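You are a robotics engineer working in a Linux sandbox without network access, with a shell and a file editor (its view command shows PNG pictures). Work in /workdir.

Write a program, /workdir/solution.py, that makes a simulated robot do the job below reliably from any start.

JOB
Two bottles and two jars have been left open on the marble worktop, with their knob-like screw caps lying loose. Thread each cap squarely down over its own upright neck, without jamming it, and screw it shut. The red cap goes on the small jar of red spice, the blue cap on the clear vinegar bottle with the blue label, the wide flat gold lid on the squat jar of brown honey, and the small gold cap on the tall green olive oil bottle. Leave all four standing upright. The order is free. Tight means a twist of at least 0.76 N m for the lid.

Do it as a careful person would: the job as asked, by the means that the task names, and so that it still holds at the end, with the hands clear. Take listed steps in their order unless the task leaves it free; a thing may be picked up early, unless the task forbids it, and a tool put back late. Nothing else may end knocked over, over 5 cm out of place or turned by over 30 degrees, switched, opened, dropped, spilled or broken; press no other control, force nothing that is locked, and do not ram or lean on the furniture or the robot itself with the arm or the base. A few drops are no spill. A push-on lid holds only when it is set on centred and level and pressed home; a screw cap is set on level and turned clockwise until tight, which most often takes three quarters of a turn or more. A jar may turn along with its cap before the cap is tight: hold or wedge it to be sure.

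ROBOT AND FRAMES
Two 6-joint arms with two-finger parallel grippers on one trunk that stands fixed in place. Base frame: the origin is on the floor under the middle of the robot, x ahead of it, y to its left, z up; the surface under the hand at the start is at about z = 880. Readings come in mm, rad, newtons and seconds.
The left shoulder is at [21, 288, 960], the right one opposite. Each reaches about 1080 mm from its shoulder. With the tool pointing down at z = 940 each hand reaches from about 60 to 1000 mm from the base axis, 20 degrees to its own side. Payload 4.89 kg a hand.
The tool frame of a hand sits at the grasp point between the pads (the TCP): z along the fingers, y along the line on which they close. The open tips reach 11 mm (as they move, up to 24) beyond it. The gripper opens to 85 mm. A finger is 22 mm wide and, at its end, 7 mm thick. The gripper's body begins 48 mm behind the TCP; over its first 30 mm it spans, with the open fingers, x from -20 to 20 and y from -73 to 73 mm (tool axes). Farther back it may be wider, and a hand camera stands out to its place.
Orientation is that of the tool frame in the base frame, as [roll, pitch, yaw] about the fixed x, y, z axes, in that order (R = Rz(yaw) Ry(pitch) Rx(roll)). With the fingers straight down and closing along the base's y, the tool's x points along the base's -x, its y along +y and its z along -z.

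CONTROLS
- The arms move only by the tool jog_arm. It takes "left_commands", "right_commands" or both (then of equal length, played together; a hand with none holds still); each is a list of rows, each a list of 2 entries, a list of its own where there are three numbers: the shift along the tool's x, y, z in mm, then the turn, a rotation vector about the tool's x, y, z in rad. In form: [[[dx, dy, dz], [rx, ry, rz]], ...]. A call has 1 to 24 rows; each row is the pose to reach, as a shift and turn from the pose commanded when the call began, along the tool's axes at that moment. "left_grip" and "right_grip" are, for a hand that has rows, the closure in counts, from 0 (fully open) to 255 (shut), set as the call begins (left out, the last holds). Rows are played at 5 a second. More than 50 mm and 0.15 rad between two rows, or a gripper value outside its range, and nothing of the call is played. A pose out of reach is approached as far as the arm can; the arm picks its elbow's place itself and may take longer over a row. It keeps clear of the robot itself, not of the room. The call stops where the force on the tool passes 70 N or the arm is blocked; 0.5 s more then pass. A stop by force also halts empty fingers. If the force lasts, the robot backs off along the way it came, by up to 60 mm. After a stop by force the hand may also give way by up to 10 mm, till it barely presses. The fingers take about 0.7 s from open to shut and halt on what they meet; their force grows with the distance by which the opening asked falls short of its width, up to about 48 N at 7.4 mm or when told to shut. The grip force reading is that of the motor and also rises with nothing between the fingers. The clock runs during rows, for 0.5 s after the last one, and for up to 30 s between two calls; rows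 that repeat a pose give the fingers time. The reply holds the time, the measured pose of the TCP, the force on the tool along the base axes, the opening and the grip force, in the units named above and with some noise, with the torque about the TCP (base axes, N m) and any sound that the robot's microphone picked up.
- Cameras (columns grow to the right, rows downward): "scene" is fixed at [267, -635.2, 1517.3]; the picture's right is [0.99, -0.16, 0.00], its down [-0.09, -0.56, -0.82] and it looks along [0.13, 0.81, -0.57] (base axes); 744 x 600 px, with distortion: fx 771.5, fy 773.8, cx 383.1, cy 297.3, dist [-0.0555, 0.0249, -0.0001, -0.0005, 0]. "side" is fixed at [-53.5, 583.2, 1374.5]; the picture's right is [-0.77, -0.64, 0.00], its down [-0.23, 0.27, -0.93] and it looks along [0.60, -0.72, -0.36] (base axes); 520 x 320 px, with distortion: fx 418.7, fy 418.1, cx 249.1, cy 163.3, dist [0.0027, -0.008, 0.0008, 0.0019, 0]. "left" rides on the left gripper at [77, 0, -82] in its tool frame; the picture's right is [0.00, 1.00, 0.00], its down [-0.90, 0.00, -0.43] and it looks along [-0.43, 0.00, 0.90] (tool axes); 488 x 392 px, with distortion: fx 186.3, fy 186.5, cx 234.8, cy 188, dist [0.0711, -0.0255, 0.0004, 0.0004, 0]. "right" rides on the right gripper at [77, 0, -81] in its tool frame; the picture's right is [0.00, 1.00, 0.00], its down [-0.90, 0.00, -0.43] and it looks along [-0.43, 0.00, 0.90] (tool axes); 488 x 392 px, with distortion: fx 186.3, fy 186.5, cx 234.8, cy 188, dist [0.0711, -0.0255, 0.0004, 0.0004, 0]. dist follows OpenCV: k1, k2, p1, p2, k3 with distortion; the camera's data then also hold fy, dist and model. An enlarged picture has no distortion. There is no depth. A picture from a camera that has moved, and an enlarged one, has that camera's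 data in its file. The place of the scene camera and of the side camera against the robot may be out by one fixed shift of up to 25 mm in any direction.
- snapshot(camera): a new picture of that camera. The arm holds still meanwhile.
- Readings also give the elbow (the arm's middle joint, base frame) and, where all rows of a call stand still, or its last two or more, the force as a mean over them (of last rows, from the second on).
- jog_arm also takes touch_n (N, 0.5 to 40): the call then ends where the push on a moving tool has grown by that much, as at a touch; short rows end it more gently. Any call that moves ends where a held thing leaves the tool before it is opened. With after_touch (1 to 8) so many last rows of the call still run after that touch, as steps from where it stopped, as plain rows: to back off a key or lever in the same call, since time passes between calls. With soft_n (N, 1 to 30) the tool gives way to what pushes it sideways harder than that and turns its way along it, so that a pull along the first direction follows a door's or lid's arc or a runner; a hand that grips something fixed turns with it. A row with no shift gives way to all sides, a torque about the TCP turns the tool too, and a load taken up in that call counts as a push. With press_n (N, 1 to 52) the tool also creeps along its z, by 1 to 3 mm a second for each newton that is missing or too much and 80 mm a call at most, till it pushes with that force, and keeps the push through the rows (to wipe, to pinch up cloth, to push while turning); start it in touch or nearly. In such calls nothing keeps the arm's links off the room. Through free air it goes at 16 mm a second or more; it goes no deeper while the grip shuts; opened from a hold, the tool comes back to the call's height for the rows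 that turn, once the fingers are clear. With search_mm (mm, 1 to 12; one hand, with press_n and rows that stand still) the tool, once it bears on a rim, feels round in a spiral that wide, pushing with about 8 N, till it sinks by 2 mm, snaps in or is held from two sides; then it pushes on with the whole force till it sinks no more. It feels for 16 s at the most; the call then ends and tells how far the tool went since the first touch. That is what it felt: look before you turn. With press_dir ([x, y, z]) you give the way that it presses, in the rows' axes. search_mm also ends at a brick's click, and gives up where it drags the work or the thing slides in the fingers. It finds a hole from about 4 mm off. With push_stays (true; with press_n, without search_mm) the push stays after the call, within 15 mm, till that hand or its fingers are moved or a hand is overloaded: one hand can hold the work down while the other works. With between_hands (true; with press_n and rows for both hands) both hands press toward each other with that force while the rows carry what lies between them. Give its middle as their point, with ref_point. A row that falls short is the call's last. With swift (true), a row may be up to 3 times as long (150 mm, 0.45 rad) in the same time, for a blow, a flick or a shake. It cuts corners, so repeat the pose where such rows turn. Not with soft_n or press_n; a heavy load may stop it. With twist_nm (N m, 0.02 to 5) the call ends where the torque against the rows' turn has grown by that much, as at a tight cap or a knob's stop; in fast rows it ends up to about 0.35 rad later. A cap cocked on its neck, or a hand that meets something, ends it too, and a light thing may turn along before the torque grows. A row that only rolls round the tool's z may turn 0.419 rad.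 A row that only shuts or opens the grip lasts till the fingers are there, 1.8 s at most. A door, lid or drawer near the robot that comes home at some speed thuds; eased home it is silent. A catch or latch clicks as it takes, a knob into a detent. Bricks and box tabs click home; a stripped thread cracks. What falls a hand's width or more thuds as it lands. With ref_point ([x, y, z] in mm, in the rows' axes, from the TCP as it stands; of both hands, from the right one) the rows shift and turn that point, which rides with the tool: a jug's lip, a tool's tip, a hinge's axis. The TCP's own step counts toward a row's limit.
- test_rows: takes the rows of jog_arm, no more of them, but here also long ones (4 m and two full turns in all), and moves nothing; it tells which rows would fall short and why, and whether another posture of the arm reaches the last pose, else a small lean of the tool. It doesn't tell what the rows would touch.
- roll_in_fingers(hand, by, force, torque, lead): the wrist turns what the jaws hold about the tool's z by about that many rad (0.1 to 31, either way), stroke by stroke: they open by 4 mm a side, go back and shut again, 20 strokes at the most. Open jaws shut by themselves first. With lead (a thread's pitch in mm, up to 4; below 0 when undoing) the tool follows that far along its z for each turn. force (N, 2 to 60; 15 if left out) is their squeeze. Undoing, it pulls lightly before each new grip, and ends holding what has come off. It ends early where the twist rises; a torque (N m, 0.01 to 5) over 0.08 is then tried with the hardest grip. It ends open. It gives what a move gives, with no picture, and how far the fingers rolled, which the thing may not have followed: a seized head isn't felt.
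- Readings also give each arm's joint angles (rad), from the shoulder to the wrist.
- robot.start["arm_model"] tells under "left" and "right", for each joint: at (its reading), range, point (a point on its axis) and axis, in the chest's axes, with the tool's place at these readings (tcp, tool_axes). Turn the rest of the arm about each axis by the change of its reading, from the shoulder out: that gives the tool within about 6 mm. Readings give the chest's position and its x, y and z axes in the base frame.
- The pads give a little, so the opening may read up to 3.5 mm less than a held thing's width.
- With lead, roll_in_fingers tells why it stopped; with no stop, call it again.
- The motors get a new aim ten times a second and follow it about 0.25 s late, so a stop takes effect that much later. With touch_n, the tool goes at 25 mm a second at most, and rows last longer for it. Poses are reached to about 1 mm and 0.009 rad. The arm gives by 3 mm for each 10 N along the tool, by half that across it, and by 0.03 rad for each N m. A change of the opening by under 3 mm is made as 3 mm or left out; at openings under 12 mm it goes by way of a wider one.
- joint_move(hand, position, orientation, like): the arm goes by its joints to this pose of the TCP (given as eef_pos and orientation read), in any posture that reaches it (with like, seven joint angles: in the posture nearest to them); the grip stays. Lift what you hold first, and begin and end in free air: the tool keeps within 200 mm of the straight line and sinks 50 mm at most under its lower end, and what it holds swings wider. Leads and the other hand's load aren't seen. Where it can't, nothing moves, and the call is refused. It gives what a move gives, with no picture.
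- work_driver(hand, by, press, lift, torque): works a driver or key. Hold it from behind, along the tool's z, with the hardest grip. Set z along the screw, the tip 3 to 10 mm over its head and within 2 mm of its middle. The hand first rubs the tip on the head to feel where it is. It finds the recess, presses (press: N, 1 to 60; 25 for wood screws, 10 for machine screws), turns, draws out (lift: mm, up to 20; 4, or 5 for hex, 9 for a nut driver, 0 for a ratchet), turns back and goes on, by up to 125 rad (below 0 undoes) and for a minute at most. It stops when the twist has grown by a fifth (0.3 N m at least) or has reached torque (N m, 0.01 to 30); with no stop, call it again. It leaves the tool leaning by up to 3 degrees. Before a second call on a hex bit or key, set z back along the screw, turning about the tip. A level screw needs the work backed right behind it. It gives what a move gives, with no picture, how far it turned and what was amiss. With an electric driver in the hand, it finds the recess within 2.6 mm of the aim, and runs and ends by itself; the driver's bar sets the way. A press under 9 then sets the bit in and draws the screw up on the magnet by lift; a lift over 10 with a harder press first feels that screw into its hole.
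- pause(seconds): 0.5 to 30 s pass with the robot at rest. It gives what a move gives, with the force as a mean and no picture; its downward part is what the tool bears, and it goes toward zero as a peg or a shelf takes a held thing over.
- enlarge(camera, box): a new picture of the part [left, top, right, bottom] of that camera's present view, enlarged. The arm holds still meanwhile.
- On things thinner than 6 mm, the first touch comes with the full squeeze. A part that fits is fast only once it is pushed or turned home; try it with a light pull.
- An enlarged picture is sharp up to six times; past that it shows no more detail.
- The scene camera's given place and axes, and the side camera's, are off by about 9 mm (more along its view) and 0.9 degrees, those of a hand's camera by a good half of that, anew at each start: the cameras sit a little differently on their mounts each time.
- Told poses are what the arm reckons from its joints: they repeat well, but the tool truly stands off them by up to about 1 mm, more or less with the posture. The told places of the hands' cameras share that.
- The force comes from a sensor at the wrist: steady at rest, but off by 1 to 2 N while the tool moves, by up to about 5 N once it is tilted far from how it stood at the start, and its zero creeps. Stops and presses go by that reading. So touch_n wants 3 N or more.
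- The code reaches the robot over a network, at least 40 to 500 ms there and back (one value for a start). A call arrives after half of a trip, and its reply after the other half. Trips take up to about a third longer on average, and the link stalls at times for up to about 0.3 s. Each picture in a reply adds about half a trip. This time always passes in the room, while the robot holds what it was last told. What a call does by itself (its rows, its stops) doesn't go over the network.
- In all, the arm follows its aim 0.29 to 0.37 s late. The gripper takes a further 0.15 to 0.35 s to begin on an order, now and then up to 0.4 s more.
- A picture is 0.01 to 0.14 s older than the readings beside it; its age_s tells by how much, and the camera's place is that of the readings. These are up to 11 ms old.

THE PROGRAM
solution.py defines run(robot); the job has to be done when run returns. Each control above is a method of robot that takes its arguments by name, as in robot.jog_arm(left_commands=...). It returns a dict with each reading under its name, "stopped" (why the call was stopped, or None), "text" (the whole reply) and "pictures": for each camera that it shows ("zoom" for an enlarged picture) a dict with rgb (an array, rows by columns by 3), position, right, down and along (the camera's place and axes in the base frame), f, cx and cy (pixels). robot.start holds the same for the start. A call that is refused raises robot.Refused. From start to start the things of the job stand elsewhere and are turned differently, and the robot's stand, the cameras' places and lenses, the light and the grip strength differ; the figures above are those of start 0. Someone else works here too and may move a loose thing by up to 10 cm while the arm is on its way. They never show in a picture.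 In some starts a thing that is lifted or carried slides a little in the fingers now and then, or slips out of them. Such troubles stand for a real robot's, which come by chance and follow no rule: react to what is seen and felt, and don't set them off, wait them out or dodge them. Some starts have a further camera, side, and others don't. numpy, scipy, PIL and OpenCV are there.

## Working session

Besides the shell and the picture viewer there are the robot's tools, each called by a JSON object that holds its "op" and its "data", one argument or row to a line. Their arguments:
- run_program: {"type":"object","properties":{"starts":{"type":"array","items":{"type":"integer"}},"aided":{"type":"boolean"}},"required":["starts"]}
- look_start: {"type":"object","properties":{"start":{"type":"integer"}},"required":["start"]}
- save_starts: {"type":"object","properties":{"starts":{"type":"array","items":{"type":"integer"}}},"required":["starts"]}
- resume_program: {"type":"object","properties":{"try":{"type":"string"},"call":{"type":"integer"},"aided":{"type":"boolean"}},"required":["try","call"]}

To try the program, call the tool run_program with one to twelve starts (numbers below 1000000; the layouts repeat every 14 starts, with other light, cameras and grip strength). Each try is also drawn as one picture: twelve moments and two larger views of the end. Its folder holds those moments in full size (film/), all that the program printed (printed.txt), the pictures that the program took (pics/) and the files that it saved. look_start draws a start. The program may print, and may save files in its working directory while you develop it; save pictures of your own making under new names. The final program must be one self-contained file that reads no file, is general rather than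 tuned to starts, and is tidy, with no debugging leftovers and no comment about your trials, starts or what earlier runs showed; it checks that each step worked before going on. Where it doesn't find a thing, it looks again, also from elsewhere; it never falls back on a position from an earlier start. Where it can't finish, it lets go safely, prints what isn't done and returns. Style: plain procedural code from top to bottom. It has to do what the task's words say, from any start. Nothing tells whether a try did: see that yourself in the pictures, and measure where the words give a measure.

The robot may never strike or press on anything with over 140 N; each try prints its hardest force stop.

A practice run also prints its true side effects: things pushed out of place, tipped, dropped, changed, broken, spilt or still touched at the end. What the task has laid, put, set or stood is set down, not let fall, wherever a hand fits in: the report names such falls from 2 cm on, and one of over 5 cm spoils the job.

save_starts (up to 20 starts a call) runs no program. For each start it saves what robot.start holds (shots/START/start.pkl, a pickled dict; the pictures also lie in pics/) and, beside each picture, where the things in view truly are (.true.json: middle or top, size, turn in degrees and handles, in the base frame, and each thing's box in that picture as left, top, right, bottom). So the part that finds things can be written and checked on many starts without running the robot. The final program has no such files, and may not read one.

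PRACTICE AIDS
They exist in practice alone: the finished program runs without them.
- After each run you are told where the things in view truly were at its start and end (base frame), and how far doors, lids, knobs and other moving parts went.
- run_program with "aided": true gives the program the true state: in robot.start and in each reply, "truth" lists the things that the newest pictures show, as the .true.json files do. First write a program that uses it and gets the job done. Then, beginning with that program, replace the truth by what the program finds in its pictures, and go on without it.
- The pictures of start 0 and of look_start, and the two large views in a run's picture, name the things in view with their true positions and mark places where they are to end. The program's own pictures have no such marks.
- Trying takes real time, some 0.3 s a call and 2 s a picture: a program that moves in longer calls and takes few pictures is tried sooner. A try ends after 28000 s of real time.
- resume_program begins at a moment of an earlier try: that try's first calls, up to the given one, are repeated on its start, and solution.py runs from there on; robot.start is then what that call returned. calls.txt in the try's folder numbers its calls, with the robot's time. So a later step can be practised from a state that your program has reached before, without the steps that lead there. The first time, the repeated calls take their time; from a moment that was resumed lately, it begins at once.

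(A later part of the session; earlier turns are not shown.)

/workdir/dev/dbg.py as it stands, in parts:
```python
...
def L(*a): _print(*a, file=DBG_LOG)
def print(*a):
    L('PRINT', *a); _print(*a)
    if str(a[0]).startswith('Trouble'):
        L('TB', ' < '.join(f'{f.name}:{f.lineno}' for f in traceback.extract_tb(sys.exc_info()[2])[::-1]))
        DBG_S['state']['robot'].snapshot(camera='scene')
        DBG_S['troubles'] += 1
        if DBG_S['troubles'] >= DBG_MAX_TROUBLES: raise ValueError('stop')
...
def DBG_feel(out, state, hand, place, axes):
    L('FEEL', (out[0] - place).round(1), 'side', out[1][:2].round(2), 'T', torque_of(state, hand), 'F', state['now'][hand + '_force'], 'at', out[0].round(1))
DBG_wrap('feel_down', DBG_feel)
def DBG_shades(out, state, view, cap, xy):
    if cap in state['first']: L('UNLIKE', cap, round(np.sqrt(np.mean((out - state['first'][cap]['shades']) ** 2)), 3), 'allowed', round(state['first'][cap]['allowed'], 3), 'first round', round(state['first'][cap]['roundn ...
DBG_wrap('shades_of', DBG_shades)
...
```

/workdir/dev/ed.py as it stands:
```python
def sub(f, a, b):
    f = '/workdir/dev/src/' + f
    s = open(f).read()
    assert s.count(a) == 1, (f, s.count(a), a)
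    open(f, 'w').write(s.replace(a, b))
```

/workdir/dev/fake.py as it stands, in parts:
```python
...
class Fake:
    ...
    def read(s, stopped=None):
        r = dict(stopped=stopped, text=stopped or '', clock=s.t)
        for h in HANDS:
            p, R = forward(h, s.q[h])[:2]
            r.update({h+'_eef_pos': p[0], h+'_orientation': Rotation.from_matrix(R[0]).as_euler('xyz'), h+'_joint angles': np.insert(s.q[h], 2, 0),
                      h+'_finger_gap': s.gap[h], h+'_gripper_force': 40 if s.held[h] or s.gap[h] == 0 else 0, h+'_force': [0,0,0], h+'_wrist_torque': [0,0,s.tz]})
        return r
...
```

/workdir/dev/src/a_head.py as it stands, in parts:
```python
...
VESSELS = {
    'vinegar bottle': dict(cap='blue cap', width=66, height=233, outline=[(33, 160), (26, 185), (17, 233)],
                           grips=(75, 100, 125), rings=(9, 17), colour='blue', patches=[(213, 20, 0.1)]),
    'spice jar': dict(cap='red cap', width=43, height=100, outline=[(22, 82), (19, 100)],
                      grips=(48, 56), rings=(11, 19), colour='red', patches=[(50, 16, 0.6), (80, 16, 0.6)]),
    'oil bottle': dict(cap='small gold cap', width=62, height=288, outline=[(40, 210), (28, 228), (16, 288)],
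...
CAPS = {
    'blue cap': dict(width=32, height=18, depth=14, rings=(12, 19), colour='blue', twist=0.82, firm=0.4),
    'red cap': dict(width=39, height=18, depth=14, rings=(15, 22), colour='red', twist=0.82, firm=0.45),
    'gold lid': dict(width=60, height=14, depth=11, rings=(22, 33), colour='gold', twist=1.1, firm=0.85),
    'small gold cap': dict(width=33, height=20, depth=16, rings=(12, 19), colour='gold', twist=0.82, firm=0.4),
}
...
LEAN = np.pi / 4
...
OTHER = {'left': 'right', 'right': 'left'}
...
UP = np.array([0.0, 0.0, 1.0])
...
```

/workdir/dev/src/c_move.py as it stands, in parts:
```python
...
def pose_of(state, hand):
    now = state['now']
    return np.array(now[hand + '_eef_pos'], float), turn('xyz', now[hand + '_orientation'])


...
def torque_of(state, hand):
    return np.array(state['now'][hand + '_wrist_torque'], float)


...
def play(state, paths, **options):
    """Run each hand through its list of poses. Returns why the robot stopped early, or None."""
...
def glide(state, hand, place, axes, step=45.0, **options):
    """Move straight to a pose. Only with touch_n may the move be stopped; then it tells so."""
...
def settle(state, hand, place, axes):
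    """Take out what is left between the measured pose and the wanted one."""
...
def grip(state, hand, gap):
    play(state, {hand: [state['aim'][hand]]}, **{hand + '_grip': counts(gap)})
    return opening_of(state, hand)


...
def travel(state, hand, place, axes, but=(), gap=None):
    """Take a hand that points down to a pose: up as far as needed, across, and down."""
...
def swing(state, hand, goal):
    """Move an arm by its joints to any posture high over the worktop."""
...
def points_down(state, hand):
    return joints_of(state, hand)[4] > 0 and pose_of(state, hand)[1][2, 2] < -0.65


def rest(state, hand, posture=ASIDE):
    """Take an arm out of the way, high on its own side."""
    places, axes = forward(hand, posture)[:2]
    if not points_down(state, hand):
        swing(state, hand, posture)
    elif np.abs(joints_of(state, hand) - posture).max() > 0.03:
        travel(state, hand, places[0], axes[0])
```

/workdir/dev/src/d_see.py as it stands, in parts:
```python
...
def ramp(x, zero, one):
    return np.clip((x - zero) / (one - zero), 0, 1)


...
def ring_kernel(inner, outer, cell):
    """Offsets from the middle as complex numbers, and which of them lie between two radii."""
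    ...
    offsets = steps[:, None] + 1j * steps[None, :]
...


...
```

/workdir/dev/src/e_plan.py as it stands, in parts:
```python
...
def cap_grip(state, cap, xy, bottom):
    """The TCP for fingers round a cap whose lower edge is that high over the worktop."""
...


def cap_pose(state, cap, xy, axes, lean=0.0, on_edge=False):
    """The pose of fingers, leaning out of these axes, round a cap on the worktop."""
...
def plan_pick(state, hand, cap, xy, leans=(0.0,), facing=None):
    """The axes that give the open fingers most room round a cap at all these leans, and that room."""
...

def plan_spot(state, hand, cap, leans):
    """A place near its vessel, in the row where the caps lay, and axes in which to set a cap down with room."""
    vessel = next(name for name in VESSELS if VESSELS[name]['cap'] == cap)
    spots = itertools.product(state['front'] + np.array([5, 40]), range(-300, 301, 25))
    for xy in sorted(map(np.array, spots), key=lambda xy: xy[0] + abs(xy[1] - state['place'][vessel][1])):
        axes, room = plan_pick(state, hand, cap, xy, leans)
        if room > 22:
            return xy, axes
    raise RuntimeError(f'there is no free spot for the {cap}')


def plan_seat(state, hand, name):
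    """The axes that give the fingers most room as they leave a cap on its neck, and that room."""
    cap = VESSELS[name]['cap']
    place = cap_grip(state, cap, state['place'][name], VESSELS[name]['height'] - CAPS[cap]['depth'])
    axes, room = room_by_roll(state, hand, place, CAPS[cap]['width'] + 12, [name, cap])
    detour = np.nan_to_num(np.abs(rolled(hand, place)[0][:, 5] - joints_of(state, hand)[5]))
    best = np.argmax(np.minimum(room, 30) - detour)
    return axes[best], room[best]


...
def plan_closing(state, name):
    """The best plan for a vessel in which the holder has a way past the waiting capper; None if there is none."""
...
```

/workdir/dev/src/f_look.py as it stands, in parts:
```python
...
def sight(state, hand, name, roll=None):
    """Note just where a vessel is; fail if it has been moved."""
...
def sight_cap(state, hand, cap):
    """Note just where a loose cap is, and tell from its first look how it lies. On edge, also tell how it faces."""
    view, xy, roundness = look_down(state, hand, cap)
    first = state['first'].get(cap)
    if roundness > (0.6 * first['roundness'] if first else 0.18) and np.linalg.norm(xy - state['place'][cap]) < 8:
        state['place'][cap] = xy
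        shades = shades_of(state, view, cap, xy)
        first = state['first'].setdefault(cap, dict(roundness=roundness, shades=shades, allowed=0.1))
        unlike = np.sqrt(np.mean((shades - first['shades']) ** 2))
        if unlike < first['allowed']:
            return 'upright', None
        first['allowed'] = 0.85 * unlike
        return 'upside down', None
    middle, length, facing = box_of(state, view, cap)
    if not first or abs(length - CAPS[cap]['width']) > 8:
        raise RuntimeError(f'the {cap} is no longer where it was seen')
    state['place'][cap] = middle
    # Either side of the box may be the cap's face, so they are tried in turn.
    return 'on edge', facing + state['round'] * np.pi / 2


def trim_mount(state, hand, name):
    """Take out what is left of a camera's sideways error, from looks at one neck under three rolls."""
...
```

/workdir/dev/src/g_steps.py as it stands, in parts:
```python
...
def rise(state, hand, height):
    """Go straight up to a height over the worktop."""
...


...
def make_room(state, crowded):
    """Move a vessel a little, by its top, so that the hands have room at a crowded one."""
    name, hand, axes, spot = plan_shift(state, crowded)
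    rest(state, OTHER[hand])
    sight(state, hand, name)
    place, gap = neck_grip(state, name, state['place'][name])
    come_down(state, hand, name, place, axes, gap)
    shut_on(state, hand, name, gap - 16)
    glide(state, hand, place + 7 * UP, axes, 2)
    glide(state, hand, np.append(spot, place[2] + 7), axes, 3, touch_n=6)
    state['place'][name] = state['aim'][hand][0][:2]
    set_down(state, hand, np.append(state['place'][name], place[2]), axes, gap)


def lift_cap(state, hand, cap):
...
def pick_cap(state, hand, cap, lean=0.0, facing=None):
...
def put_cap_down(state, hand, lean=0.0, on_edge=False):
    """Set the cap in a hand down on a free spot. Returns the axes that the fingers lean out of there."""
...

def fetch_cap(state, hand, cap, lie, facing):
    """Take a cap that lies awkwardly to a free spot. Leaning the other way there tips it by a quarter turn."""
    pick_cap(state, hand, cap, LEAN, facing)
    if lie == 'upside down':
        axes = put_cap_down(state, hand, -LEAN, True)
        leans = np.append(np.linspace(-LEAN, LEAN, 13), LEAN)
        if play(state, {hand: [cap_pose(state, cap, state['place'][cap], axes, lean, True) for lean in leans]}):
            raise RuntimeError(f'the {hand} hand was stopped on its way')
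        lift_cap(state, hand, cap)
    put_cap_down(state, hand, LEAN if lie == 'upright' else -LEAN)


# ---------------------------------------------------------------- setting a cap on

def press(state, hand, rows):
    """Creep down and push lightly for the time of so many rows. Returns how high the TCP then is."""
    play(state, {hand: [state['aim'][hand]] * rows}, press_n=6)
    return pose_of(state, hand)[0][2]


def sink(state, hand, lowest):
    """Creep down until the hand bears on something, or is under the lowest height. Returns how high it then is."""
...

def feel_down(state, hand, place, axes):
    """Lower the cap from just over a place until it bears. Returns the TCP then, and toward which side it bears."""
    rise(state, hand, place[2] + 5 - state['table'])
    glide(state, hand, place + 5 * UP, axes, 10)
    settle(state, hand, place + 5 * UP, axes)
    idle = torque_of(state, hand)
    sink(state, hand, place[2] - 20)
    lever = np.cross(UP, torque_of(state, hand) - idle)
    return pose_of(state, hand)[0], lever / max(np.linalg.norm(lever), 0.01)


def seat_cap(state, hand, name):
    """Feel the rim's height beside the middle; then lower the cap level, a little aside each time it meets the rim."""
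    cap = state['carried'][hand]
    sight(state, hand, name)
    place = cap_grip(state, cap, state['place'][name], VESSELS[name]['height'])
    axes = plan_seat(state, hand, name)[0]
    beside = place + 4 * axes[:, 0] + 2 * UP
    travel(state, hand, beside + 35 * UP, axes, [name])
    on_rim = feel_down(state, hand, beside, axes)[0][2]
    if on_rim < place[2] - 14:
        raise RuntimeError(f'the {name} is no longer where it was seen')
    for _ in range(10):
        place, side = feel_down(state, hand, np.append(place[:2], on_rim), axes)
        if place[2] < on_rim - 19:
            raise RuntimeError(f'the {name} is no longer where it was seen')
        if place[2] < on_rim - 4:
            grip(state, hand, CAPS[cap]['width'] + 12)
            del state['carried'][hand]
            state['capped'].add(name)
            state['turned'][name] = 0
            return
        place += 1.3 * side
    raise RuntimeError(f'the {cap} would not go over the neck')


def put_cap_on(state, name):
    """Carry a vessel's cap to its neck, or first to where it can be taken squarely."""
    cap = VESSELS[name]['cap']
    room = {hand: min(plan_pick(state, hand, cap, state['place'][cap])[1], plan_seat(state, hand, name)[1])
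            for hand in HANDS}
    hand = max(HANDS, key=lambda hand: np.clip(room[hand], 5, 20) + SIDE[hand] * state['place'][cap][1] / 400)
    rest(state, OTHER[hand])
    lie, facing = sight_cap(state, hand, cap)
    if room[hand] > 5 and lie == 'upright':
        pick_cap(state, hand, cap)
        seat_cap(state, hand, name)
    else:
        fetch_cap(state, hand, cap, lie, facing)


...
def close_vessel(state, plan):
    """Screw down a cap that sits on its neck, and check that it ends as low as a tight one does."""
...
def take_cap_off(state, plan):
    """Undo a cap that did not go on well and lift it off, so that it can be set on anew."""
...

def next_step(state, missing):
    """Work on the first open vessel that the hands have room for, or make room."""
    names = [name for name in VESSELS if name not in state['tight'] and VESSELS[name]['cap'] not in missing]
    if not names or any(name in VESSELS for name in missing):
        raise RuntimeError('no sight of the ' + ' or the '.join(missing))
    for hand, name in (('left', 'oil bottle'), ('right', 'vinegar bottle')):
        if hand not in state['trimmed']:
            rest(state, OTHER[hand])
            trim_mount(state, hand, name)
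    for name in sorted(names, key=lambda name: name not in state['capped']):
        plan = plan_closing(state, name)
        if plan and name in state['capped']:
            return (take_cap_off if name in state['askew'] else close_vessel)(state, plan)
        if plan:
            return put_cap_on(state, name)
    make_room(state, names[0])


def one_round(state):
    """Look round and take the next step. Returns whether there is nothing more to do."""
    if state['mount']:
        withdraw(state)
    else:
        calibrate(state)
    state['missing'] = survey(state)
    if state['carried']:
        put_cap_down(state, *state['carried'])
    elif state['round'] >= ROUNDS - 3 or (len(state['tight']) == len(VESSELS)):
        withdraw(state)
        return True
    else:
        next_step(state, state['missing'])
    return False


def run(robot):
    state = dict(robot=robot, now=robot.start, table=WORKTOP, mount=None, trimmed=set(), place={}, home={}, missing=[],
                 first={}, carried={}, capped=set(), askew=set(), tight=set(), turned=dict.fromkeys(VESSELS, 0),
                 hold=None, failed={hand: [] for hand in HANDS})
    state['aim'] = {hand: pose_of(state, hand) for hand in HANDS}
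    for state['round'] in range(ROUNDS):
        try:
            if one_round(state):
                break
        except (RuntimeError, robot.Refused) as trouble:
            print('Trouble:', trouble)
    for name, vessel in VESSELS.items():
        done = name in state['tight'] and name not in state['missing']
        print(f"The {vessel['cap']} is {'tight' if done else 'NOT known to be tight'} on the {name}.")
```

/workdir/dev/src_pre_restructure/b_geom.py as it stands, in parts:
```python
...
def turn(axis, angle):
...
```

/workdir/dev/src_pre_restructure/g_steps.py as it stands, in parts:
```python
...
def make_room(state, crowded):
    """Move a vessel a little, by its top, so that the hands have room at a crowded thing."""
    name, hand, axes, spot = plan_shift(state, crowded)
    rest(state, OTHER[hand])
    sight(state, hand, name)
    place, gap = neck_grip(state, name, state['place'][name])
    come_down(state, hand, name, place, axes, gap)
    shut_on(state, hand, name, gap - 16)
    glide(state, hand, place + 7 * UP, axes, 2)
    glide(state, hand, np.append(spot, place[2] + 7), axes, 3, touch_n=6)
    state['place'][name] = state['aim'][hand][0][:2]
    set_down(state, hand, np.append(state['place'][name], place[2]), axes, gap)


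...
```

View /workdir/runs/027_start7/film.png

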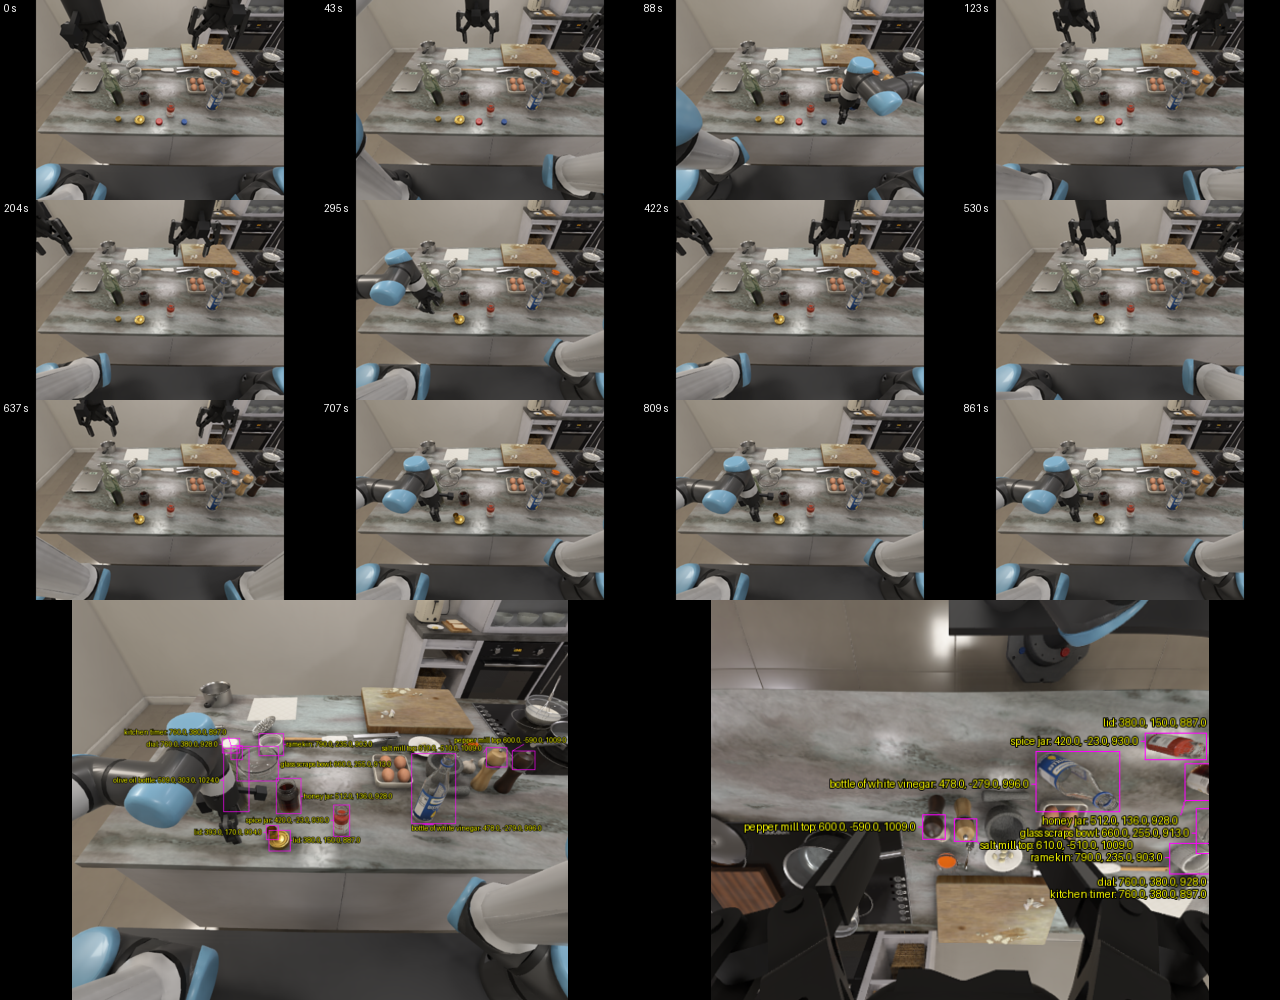

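```bash
cd /workdir/dev; cat > /tmp/e2.py <<'EOF'
import sys; sys.path.insert(0,'/workdir/dev')
from ed import sub
s=open('/workdir/dev/src/g_steps.py').read()
a=s.index('def fetch_cap('); b=s.index('# ---------------------------------------------------------------- setting a cap on')
s=s[:a]+'''def fetch_cap(state, hand, cap, lie, facing):
    """Take a cap that lies awkwardly to a free spot. Leaning the other way there tips it by a quarter turn."""
    leans = [lean for lean in (LEAN, LEAN / 2, 0.0)
             if plan_pick(state, hand, cap, state['place'][cap], [lean], facing)[1] > 3]
    if not leans:
        rest(state, hand)
        return make_room(state, cap)
    pick_cap(state, hand, cap, leans[0], facing)
    if lie == 'upright' or leans[0] < LEAN:
        return put_cap_down(state, hand, leans[0], lie == 'on edge')
    if lie == 'upside down':
        axes = put_cap_down(state, hand, -LEAN, True)
        leans = np.append(np.linspace(-LEAN, LEAN, 13), LEAN)
        if play(state, {hand: [cap_pose(state, cap, state['place'][cap], axes, lean, True) for lean in leans]}):
            raise RuntimeError(f'the {hand} hand was stopped on its way')
        lift_cap(state, hand, cap)
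    put_cap_down(state, hand, -LEAN)


'''+s[b:]
a=s.index('def feel_down('); b=s.index('def put_cap_on(')
s=s[:a]+'''def feel_down(state, hand, place, axes):
    """Lower the cap from just over a place until it bears. Returns the TCP then, and toward which side it bears."""
    rise(state, hand, place[2] + 5 - state['table'])
    glide(state, hand, place + 5 * UP, axes, 10)
    settle(state, hand, place + 5 * UP, axes)
    idle = torque_of(state, hand)
    if sink(state, hand, place[2] - 20) < place[2] - 20:
        raise RuntimeError('no neck was felt under the cap')
    lever = np.cross(UP, torque_of(state, hand) - idle)
    return pose_of(state, hand)[0], np.arctan2(lever[1], lever[0])


def seat_cap(state, hand, name):
    """Lower the cap level over the neck. A touch beside the middle tells the rim's height, and each touch
    on the rim tells more about where the neck may be; the cap is tried at the likeliest place."""
    cap = state['carried'][hand]
    sight(state, hand, name)
    seen = cap_grip(state, cap, state['place'][name], VESSELS[name]['height'])
    axes = plan_seat(state, hand, name)[0]
    beside = seen + 4 * axes[:, 0] + 2 * UP
    travel(state, hand, beside + 35 * UP, axes, [name])
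    touch, side = feel_down(state, hand, beside, axes)
    on_rim = touch[2]
    offsets = ring_kernel(0, 5, 0.2)[0]
    places, belief = complex(*seen[:2]) + offsets, np.exp(-np.abs(offsets) ** 2 / 5)
    for _ in range(16):
        ways = places - complex(*touch[:2])
        belief *= (0.05 + ramp(np.abs(ways), 0.5, 1.2)) * np.exp(np.cos(np.angle(ways) - side))
        likeliest = places.flat[cv2.GaussianBlur(belief, (0, 0), 3).argmax()]
        touch, side = feel_down(state, hand, np.array([likeliest.real, likeliest.imag, on_rim]), axes)
        if touch[2] < on_rim - 4:
            grip(state, hand, CAPS[cap]['width'] + 12)
            del state['carried'][hand]
            state['capped'].add(name)
            state['turned'][name] = 0
            return
    raise RuntimeError(f'the {cap} would not go over the neck')


'''+s[b:]
a=s.index('def next_step('); b=s.index('def one_round(')
s=s[:a]+'''def next_step(state, missing):
    """Work on an open vessel that the hands have room for, or make room. One that gave trouble waits for the rest."""
    names = [name for name in VESSELS if name not in state['tight'] and VESSELS[name]['cap'] not in missing]
    if not names or any(name in VESSELS for name in missing):
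        raise RuntimeError('no sight of the ' + ' or the '.join(missing))
    for hand, name in (('left', 'oil bottle'), ('right', 'vinegar bottle')):
        if hand not in state['trimmed']:
            rest(state, OTHER[hand])
            trim_mount(state, hand, name)
    name = min(names, key=lambda name: (state['setbacks'][name], name not in state['capped']))
    state['setbacks'][name] += 1
    plan = plan_closing(state, name)
    if not plan:
        make_room(state, name)
    elif name not in state['capped']:
        put_cap_on(state, name)
    elif name in state['askew']:
        take_cap_off(state, plan)
    else:
        close_vessel(state, plan)
    state['setbacks'][name] -= 1


'''+s[b:]
open('/workdir/dev/src/g_steps.py','w').write(s)
sub('g_steps.py',"hold=None, failed=","setbacks=dict.fromkeys(VESSELS, 0), hold=None, failed=")
sub('g_steps.py','have room at a crowded one.','have room at a crowded thing.')

s=open('/workdir/dev/src/e_plan.py').read()
a=s.index('def plan_spot('); b=s.index('def plan_seat(')
s=s[:a]+'''def plan_spot(state, hand, cap, leans):
    """A place near its vessel, in the row where the caps lay, and axes in which to set a cap down with room."""
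    vessel = next(name for name in VESSELS if VESSELS[name]['cap'] == cap)
    spots = itertools.product(state['front'] + np.array([5, -20]), range(-350, 351, 25))
    options = []
    for xy in sorted(map(np.array, spots), key=lambda xy: abs(xy[1] - state['place'][vessel][1]) - 2 * xy[0]):
        options.append((xy, *plan_pick(state, hand, cap, xy, leans)))
        if options[-1][2] > 15:
            break
    xy, axes, room = max(options, key=lambda option: option[2])
    if room < 3:
        raise RuntimeError(f'there is no free spot for the {cap}')
    return xy, axes


'''+s[b:]
open('/workdir/dev/src/e_plan.py','w').write(s)

sub('c_move.py','''    if not points_down(state, hand):
        swing(state, hand, posture)
''','''    if not points_down(state, hand) or pose_of(state, hand)[1][2, 2] > -0.97:
        swing(state, hand, posture)
''')
sub('f_look.py','''        first = state['first'].setdefault(cap, dict(roundness=roundness, shades=shades, allowed=0.1))
        unlike = np.sqrt(np.mean((shades - first['shades']) ** 2))
        if unlike < first['allowed']:
            return 'upright', None
        first['allowed'] = 0.85 * unlike
        return 'upside down', None
''','''        first = state['first'].setdefault(cap, dict(roundness=roundness, shades=shades))
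        return 'upright' if np.sqrt(np.mean((shades - first['shades']) ** 2)) < 0.11 else 'upside down', None
''')
s=open('/workdir/dev/dbg.py').read()
s=s.replace(", 'allowed', round(state['first'][cap]['allowed'], 3)","").replace("'side', out[1][:2].round(2)","'side', np.round([np.cos(out[1]), np.sin(out[1])], 2)")
open('/workdir/dev/dbg.py','w').write(s)
EOF
python3 /tmp/e2.py; awk 'length>120{print FILENAME": "FNR}' src/*.py
cat > t14.py <<'EOF'
# offline test of the tap search
import numpy as np, cv2
exec(open('/workdir/dev/src/a_head.py').read()); exec(open('/workdir/dev/src/d_see.py').read())
rng=np.random.default_rng(0)
def trial(err,var,kappa,simple=False):
    c=err*np.exp(1j*rng.uniform(0,6.3))
    def tap(p):
        t=p+0.5*(rng.normal()+1j*rng.normal()); w=c-t
        if abs(w)<0.95: return None
        half=np.arccos(0.95/abs(w))
        return t,np.angle(w)+rng.choice([-1,1,rng.uniform(-1,1)])*half+0.25*rng.normal()
    r=tap(4)
    if r is None: return 0
    off=ring_kernel(0,5,0.2)[0]; b=np.exp(-abs(off)**2/var); p=0
    for k in range(40):
        w=off-r[0]; b=b*(0.05+ramp(abs(w),.5,1.2))*np.exp(kappa*np.cos(np.angle(w)-r[1]))
        p=off.flat[cv2.GaussianBlur(b,(0,0),3).argmax()] if not simple else (0 if k==0 else r[0]+1.3*np.exp(1j*r[1]))
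        r=tap(p)
        if r is None: return k+1
    return 40
for args in ((5,1,True),(5,1),(5,2),(5,3),(3,2),(8,2)):
    print(args,[(e,round(np.mean(n),1),int(np.percentile(n,99))) for e in (0.5,1,2,3,4) for n in [[trial(e,*args) for _ in range(400)]]])
EOF
python3 t14.py
```

```text
(5, 1, True) [(0.5, np.float64(1.8), 10), (1, np.float64(3.1), 15), (2, np.float64(5.7), 27), (3, np.float64(8.6), 30), (4, np.float64(11.7), 40)]
(5, 1) [(0.5, np.float64(1.7), 5), (1, np.float64(2.2), 6), (2, np.float64(3.7), 8), (3, np.float64(5.6), 10), (4, np.float64(7.8), 16)]
(5, 2) [(0.5, np.float64(2.4), 7), (1, np.float64(2.8), 8), (2, np.float64(4.1), 10), (3, np.float64(5.5), 14), (4, np.float64(7.6), 17)]
(5, 3) [(0.5, np.float64(3.1), 9), (1, np.float64(3.5), 11), (2, np.float64(4.6), 12), (3, np.float64(5.8), 14), (4, np.float64(7.6), 22)]
(3, 2) [(0.5, np.float64(1.9), 6), (1, np.float64(2.3), 6), (2, np.float64(3.9), 8), (3, np.float64(6.0), 13), (4, np.float64(7.9), 18)]
(8, 2) [(0.5, np.float64(3.2), 9), (1, np.float64(3.4), 9), (2, np.float64(4.6), 16), (3, np.float64(5.7), 15), (4, np.float64(7.0), 16)]
```

```bash
cd /workdir/dev; cat > t14.py <<'EOF'
import numpy as np, cv2
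exec(open('/workdir/dev/src/a_head.py').read()); exec(open('/workdir/dev/src/d_see.py').read())
rng=np.random.default_rng(0)
def trial(err,var,lo,hi,floor):
    c=err*np.exp(1j*rng.uniform(0,6.3))
    def tap(p):
        t=p+0.5*(rng.normal()+1j*rng.normal()); w=c-t
        if abs(w)<0.95: return None
        half=np.arccos(0.95/abs(w))
        return t+0.15*(rng.normal()+1j*rng.normal()),np.angle(w)+rng.choice([-1,1,rng.uniform(-1,1)])*half+0.3*rng.normal()
    off=ring_kernel(0,5,0.2)[0]; b=np.exp(-abs(off)**2/var)
    for k in range(40):
        r=tap(off.flat[cv2.GaussianBlur(b,(0,0),3).argmax()])
        if r is None: return k+1
        b=b*(floor+ramp(((off-r[0])*np.exp(-1j*r[1])).real,lo,hi))
    return 40
for args in ((5,-0.3,0.9,0.05),(5,0,1,0.05),(5,0,1,0.1),(5,-0.5,1.5,0.05),(8,-0.3,0.9,0.05),(3,-0.3,0.9,0.05),(8,-0.5,1.5,0.05)):
    print(args,[(e,float(round(np.mean(n),1)),int(np.percentile(n,99))) for e in (0.5,1,2,3,4) for n in [[trial(e,*args) for _ in range(600)]]])
EOF
python3 t14.py
```

```text
(5, -0.3, 0.9, 0.05) [(0.5, 1.5, 5), (1, 2.1, 6), (2, 3.9, 9), (3, 6.0, 14), (4, 8.8, 21)]
(5, 0, 1, 0.05) [(0.5, 1.5, 5), (1, 2.2, 7), (2, 3.9, 9), (3, 5.8, 13), (4, 7.9, 21)]
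(5, 0, 1, 0.1) [(0.5, 1.5, 5), (1, 2.2, 6), (2, 3.9, 9), (3, 5.8, 13), (4, 8.4, 22)]
(5, -0.5, 1.5, 0.05) [(0.5, 1.6, 5), (1, 2.2, 6), (2, 3.8, 10), (3, 5.9, 13), (4, 8.5, 18)]
(8, -0.3, 0.9, 0.05) [(0.5, 1.5, 4), (1, 2.2, 6), (2, 4.0, 11), (3, 5.7, 14), (4, 8.0, 18)]
(3, -0.3, 0.9, 0.05) [(0.5, 1.5, 5), (1, 2.1, 6), (2, 4.0, 10), (3, 6.8, 14), (4, 10.2, 21)]
(8, -0.5, 1.5, 0.05) [(0.5, 1.5, 6), (1, 2.3, 6), (2, 3.9, 9), (3, 5.8, 15), (4, 7.8, 19)]
```

```bash
cd /workdir/dev; python3 - <<'EOF'
from ed import sub
sub('g_steps.py','''    lever = np.cross(UP, torque_of(state, hand) - idle)
    return pose_of(state, hand)[0], np.arctan2(lever[1], lever[0])
''','''    lever = np.cross(UP, torque_of(state, hand) - idle)[:2]
    return pose_of(state, hand)[0], lever / max(np.linalg.norm(lever), 0.01)
''')
sub('g_steps.py','''    touch, side = feel_down(state, hand, beside, axes)
    on_rim = touch[2]
    offsets = ring_kernel(0, 5, 0.2)[0]
    places, belief = complex(*seen[:2]) + offsets, np.exp(-np.abs(offsets) ** 2 / 5)
    for _ in range(16):
        ways = places - complex(*touch[:2])
        belief *= (0.05 + ramp(np.abs(ways), 0.5, 1.2)) * np.exp(np.cos(np.angle(ways) - side))
        likeliest = places.flat[cv2.GaussianBlur(belief, (0, 0), 3).argmax()]
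        touch, side = feel_down(state, hand, np.array([likeliest.real, likeliest.imag, on_rim]), axes)
''','''    on_rim = feel_down(state, hand, beside, axes)[0][2]
    offsets = ring_kernel(0, 5, 0.2)[0]
    places, belief = seen[:2] + np.dstack([offsets.real, offsets.imag]), np.exp(-np.abs(offsets) ** 2 / 5)
    for _ in range(16):
        likeliest = places.reshape(-1, 2)[cv2.GaussianBlur(belief, (0, 0), 3).argmax()]
        touch, side = feel_down(state, hand, np.append(likeliest, on_rim), axes)
''')
sub('g_steps.py','''            return
    raise RuntimeError(f'the {cap} would not''','''            return
        belief *= 0.05 + ramp((places - touch[:2]) @ side, 0, 1)
    raise RuntimeError(f'the {cap} would not''')
s=open('dbg.py').read()
s=s.replace("'side', np.round([np.cos(out[1]), np.sin(out[1])], 2)","'side', out[1].round(2)")
open('dbg.py','w').write(s)
EOF
cat > h2.py <<'EOF'

DBG_MAX_TROUBLES = 14
ROUNDS = 19
H_RNG = np.random.default_rng()
H_spot = plan_spot
H_Y = [0]
def plan_spot(state, hand, cap, leans):
    v = next(n for n in VESSELS if VESSELS[n]['cap'] == cap)
    global FAKE
    key = lambda xy: abs(xy[1] - H_Y[0]) - 2 * xy[0]
    options = []
    for xy in sorted(map(np.array, itertools.product(state['front'] + np.array([5, -20]), range(-350, 351, 25))), key=key):
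        options.append((xy, *plan_pick(state, hand, cap, xy, leans)))
        if options[-1][2] > 15: break
    o = max(options, key=lambda o: o[2]); L('SPOT', o[0], round(o[2]))
    return o[:2]
def next_step(state, missing):
    cap = ['gold lid', 'small gold cap', 'gold lid', 'red cap', 'gold lid', 'small gold cap', 'gold lid', 'blue cap'][state['round'] % 8]
    if cap in missing: return
    H_Y[0] = H_RNG.uniform(-350, 350)
    hand = 'left' if state['place'][cap][1] > 0 else 'right'
    rest(state, OTHER[hand])
    lie, facing = sight_cap(state, hand, cap)
    if lie == 'upright' and cap != 'gold lid' and H_RNG.random() < 0.7:
        pick_cap(state, hand, cap, LEAN); put_cap_down(state, hand, -LEAN, True)
    else:
        fetch_cap(state, hand, cap, 'on edge' if lie == 'on edge' else 'upside down', facing)
EOF
./mk.sh h2.py
```

```text
1486 ../solution.py
```

{"op": "run_program", "data": {
  "starts": [4,7,12,20],
  "aided": true
}}

```text
start 4: the program ran to its end; ended at 494 s after 258 calls; force stops 0; side effects: none; picture: runs/028_start4/film.png
truly, at the start (base frame, mm): spice jar middle [442.0, -123.0, 930.0], turned 28.0 degrees; honey jar middle [474.0, 6.0, 928.0], turned -170.0 degrees; bottle of white vinegar middle [449.0, -247.0, 996.0], turned 113.0 degrees; olive oil bottle middle [494.0, 206.0, 1024.0], turned 177.0 degrees; lid middle [380.0, 220.0, 890.0], turned 90.0 degrees; lid middle [380.0, 100.0, 887.0], turned 90.0 degrees
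truly, at the end (base frame, mm): spice jar middle [442.0, -123.0, 930.0], turned 28.0 degrees; honey jar middle [474.0, 6.0, 928.0], turned -170.0 degrees; bottle of white vinegar middle [449.0, -247.0, 996.0], turned 113.0 degrees; olive oil bottle middle [494.0, 206.0, 1024.0], turned 177.0 degrees; lid middle [353.0, 177.0, 896.0], turned 39.0 degrees; lid middle [350.0, 75.0, 896.0], turned -13.0 degrees; lid middle [354.0, -38.0, 887.0], turned -135.0 degrees; glass scraps bowl middle [660.0, 205.0, 913.0], turned 90.0 degrees
truly, parts that move: dial turns from 0 (shut) to 355 (open) degrees: 0 at the start, 0 to 0 on the way, 0 at the end; salt mill top turns from 0 (shut) to 360 (open) degrees: 0 at the start, 0 to 0 on the way, 0 at the end; pepper mill top turns from 0 (shut) to 360 (open) degrees: 0 at the start, 0 to 0 on the way, 0 at the end
Trouble: the fingers missed the gold lid
Trouble: the fingers missed the gold lid
Trouble: the fingers missed the small gold cap
Trouble: the fingers missed the gold lid
Trouble: an arm fell short of its pose
Trouble: an arm fell short of its pose
Trouble: an arm fell short of its pose
Trouble: an arm fell short of its pose
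Trouble: an arm fell short of its pose
Trouble: an arm fell short of its pose
Trouble: an arm fell short of its pose
Trouble: an arm fell short of its pose
Trouble: an arm fell short of its pose
Trouble: an arm fell short of its pose
ile "solution.py", line 1358, in run
    print('Trouble:', trouble)
    ~~~~~^^^^^^^^^^^^^^^^^^^^^
  File "solution.py", line 1378, in print
    if DBG_S['troubles'] >= DBG_MAX_TROUBLES: raise ValueError('stop')
                                              ^^^^^^^^^^^^^^^^^^^^^^^^
ValueError: stop

start 7: the program ran to its end; ended at 853 s after 396 calls; force stops 0; side effects: honey/cap is still touched; picture: runs/028_start7/film.png
truly, at the start (base frame, mm): spice jar middle [420.0, -23.0, 930.0], turned -122.0 degrees; honey jar middle [512.0, 136.0, 928.0], turned 77.0 degrees; bottle of white vinegar middle [478.0, -279.0, 996.0], turned -65.0 degrees; olive oil bottle middle [509.0, 303.0, 1024.0], turned 57.0 degrees; lid middle [380.0, 150.0, 887.0], turned 90.0 degrees; lid middle [380.0, 270.0, 890.0], turned 90.0 degrees; lid middle [370.0, -100.0, 889.0], turned 90.0 degrees; lid middle [370.0, 40.0, 889.0], turned 90.0 degrees
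truly, at the end (base frame, mm): spice jar middle [420.0, -23.0, 930.0], turned -122.0 degrees; honey jar middle [512.0, 136.0, 928.0], turned 77.0 degrees; bottle of white vinegar middle [478.0, -279.0, 996.0], turned -65.0 degrees; olive oil bottle middle [509.0, 303.0, 1024.0], turned 57.0 degrees; lid middle [375.0, -199.0, 1235.0], turned -58.0 degrees; lid middle [375.0, -200.0, 889.0], turned 56.0 degrees; lid middle [374.0, -351.0, 896.0], turned 38.0 degrees; pepper mill top middle [600.0, -590.0, 1009.0], turned to 0.0 degrees (shut 0.0, open 360.0); salt mill top middle [610.0, -510.0, 1009.0], turned to 0.0 degrees (shut 0.0, open 360.0); egg middle [630.0, -191.0, 904.0], turned 77.0 degrees; egg middle [629.0, -245.0, 904.0], turned 77.0 degrees; granite pestle middle [570.0, -385.0, 898.0], turned 90.0 degrees
truly, parts that move: salt mill top turns from 0 (shut) to 360 (open) degrees: 0 at the start, 0 to 0 on the way, 0 at the end; dial turns from 0 (shut) to 355 (open) degrees: 0 at the start, 0 to 0 on the way, 0 at the end; pepper mill top turns from 0 (shut) to 360 (open) degrees: 0 at the start, 0 to 0 on the way, 0 at the end; garlic press lever turns from 0 (shut) to 140 (open) degrees: -0 at the start, -0 to -0 on the way, -0 at the end
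Trouble: there is no clear way for the left hand
Trouble: there is no clear way for the left hand
Trouble: the fingers missed the gold lid
Trouble: the fingers missed the gold lid
Trouble: there is no clear way for the right hand
Trouble: the fingers missed the gold lid
Trouble: an arm fell short of its pose
Trouble: there is no clear way for the left arm
Trouble: there is no clear way for the left arm
Trouble: there is no clear way for the left arm
Trouble: there is no clear way for the left arm
The blue cap is NOT known to be tight on the vinegar bottle.
The red cap is NOT known to be tight on the spice jar.
The small gold cap is NOT known to be tight on the oil bottle.
The gold lid is NOT known to be tight on the honey jar.

start 12: the program ran to its end; ended at 769 s after 376 calls; force stops 0; side effects: none; picture: runs/028_start12/film.png
truly, at the start (base frame, mm): spice jar middle [397.0, -49.0, 930.0], turned -150.0 degrees; honey jar middle [479.0, 134.0, 928.0], turned -102.0 degrees; bottle of white vinegar middle [500.0, -59.0, 996.0], turned -126.0 degrees; olive oil bottle middle [434.0, 267.0, 1024.0], turned 168.0 degrees; lid middle [320.0, -150.0, 889.0], turned 90.0 degrees; lid middle [320.0, -10.0, 889.0], turned 90.0 degrees; lid middle [330.0, 220.0, 890.0], turned 90.0 degrees; lid middle [330.0, 100.0, 887.0], turned 90.0 degrees
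truly, at the end (base frame, mm): spice jar middle [397.0, -49.0, 930.0], turned -150.0 degrees; honey jar middle [479.0, 134.0, 928.0], turned -102.0 degrees; bottle of white vinegar middle [500.0, -59.0, 996.0], turned -126.0 degrees; olive oil bottle middle [434.0, 267.0, 1024.0], turned 168.0 degrees; salt mill top middle [560.0, -560.0, 1009.0], turned to 0.0 degrees (shut 0.0, open 360.0); pepper mill top middle [550.0, -640.0, 1009.0], turned to 0.0 degrees (shut 0.0, open 360.0); salt mill middle [560.0, -560.0, 934.0], turned 90.0 degrees; granite mortar middle [607.0, -435.0, 913.0], turned 90.0 degrees; granite pestle middle [520.0, -435.0, 898.0], turned 90.0 degrees; pepper mill middle [550.0, -640.0, 934.0], turned 90.0 degrees; garlic bulb middle [640.0, -545.0, 906.0], turned 90.0 degrees; egg middle [579.0, -296.0, 904.0], turned 77.0 degrees; egg middle [646.0, -295.0, 904.0], turned 78.0 degrees; garlic bulb middle [659.0, -624.0, 906.0], turned 140.0 degrees; glass scraps bowl middle [610.0, 205.0, 913.0], turned 90.0 degrees; peeled garlic clove middle [734.0, -413.0, 893.0], turned 84.0 degrees
truly, parts that move: dial turns from 0 (shut) to 355 (open) degrees: 0 at the start, 0 to 0 on the way, 0 at the end; garlic press lever turns from 0 (shut) to 140 (open) degrees: -0 at the start, -0 to -0 on the way, -0 at the end; salt mill top turns from 0 (shut) to 360 (open) degrees: 0 at the start, 0 to 0 on the way, 0 at the end; pepper mill top turns from 0 (shut) to 360 (open) degrees: 0 at the start, 0 to 0 on the way, 0 at the end; kitchen scale tare button slides from 0 (shut) to 2 (open) mm: -0 at the start, -0 to -0 on the way, -0 at the end
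Trouble: the gold lid has slipped out of the fingers
Trouble: the fingers missed the gold lid
Trouble: there is no clear way for the right hand
Trouble: the fingers missed the gold lid
Trouble: the fingers missed the small gold cap
Trouble: the fingers missed the gold lid
^^^^^^^
  File "solution.py", line 1344, in one_round
    next_step(state, state['missing'])
    ~~~~~~~~~^^^^^^^^^^^^^^^^^^^^^^^^^
  File "solution.py", line 1480, in next_step
    hand = 'left' if state['place'][cap][1] > 0 else 'right'
                     ~~~~~~~~~~~~~~^^^^^
KeyError: 'red cap'

start 20: the program ran to its end; ended at 105 s after 72 calls; force stops 0; side effects: none; picture: runs/028_start20/film.png
truly, at the start (base frame, mm): spice jar middle [425.0, -143.0, 930.0], turned 20.0 degrees; honey jar middle [496.0, 22.0, 928.0], turned -7.0 degrees; bottle of white vinegar middle [411.0, -436.0, 996.0], turned 111.0 degrees; olive oil bottle middle [441.0, 154.0, 1024.0], turned 99.0 degrees; lid middle [330.0, 170.0, 890.0], turned 90.0 degrees; lid middle [330.0, 50.0, 887.0], turned 90.0 degrees; lid middle [320.0, -200.0, 889.0], turned 90.0 degrees; lid middle [320.0, -60.0, 889.0], turned 90.0 degrees; glass scraps bowl middle [610.0, 155.0, 913.0], turned 90.0 degrees
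truly, at the end (base frame, mm): spice jar middle [425.0, -143.0, 930.0], turned 20.0 degrees; honey jar middle [496.0, 22.0, 928.0], turned -7.0 degrees; bottle of white vinegar middle [411.0, -436.0, 996.0], turned 111.0 degrees; olive oil bottle middle [441.0, 154.0, 1024.0], turned 99.0 degrees; lid middle [312.0, -97.0, 898.0], turned -95.0 degrees; lid middle [320.0, -200.0, 889.0], turned 90.0 degrees; lid middle [320.0, -59.0, 889.0], turned 90.0 degrees; lid middle [330.0, 170.0, 890.0], turned 90.0 degrees; egg middle [580.0, -291.0, 904.0], turned 77.0 degrees; salt mill top middle [560.0, -610.0, 1009.0], turned to 0.0 degrees (shut 0.0, open 360.0); egg middle [579.0, -346.0, 904.0], turned 77.0 degrees; pepper mill top middle [550.0, -690.0, 1009.0], turned to 0.0 degrees (shut 0.0, open 360.0); egg dish middle [615.0, -310.0, 894.0], turned 90.0 degrees; egg middle [646.0, -292.0, 904.0], turned 80.0 degrees; egg middle [646.0, -345.0, 904.0], turned 78.0 degrees; salt mill middle [560.0, -610.0, 934.0], turned 90.0 degrees
truly, parts that move: dial turns from 0 (shut) to 355 (open) degrees: 0 at the start, 0 to 0 on the way, 0 at the end; garlic press lever turns from 0 (shut) to 140 (open) degrees: -0 at the start, -0 to -0 on the way, -0 at the end; salt mill top turns from 0 (shut) to 360 (open) degrees: 0 at the start, 0 to 0 on the way, 0 at the end; pepper mill top turns from 0 (shut) to 360 (open) degrees: 0 at the start, 0 to 0 on the way, 0 at the end
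Trouble: the fingers missed the gold lid
Trouble: an arm fell short of its pose
Trouble: an arm fell short of its pose
Trouble: an arm fell short of its pose
Trouble: an arm fell short of its pose
Trouble: an arm fell short of its pose
Trouble: an arm fell short of its pose
Trouble: an arm fell short of its pose
Trouble: an arm fell short of its pose
Trouble: an arm fell short of its pose
Trouble: an arm fell short of its pose
Trouble: an arm fell short of its pose
Trouble: an arm fell short of its pose
Trouble: an arm fell short of its pose
ile "solution.py", line 1358, in run
    print('Trouble:', trouble)
    ~~~~~^^^^^^^^^^^^^^^^^^^^^
  File "solution.py", line 1378, in print
    if DBG_S['troubles'] >= DBG_MAX_TROUBLES: raise ValueError('stop')
                                              ^^^^^^^^^^^^^^^^^^^^^^^^
ValueError: stop
```

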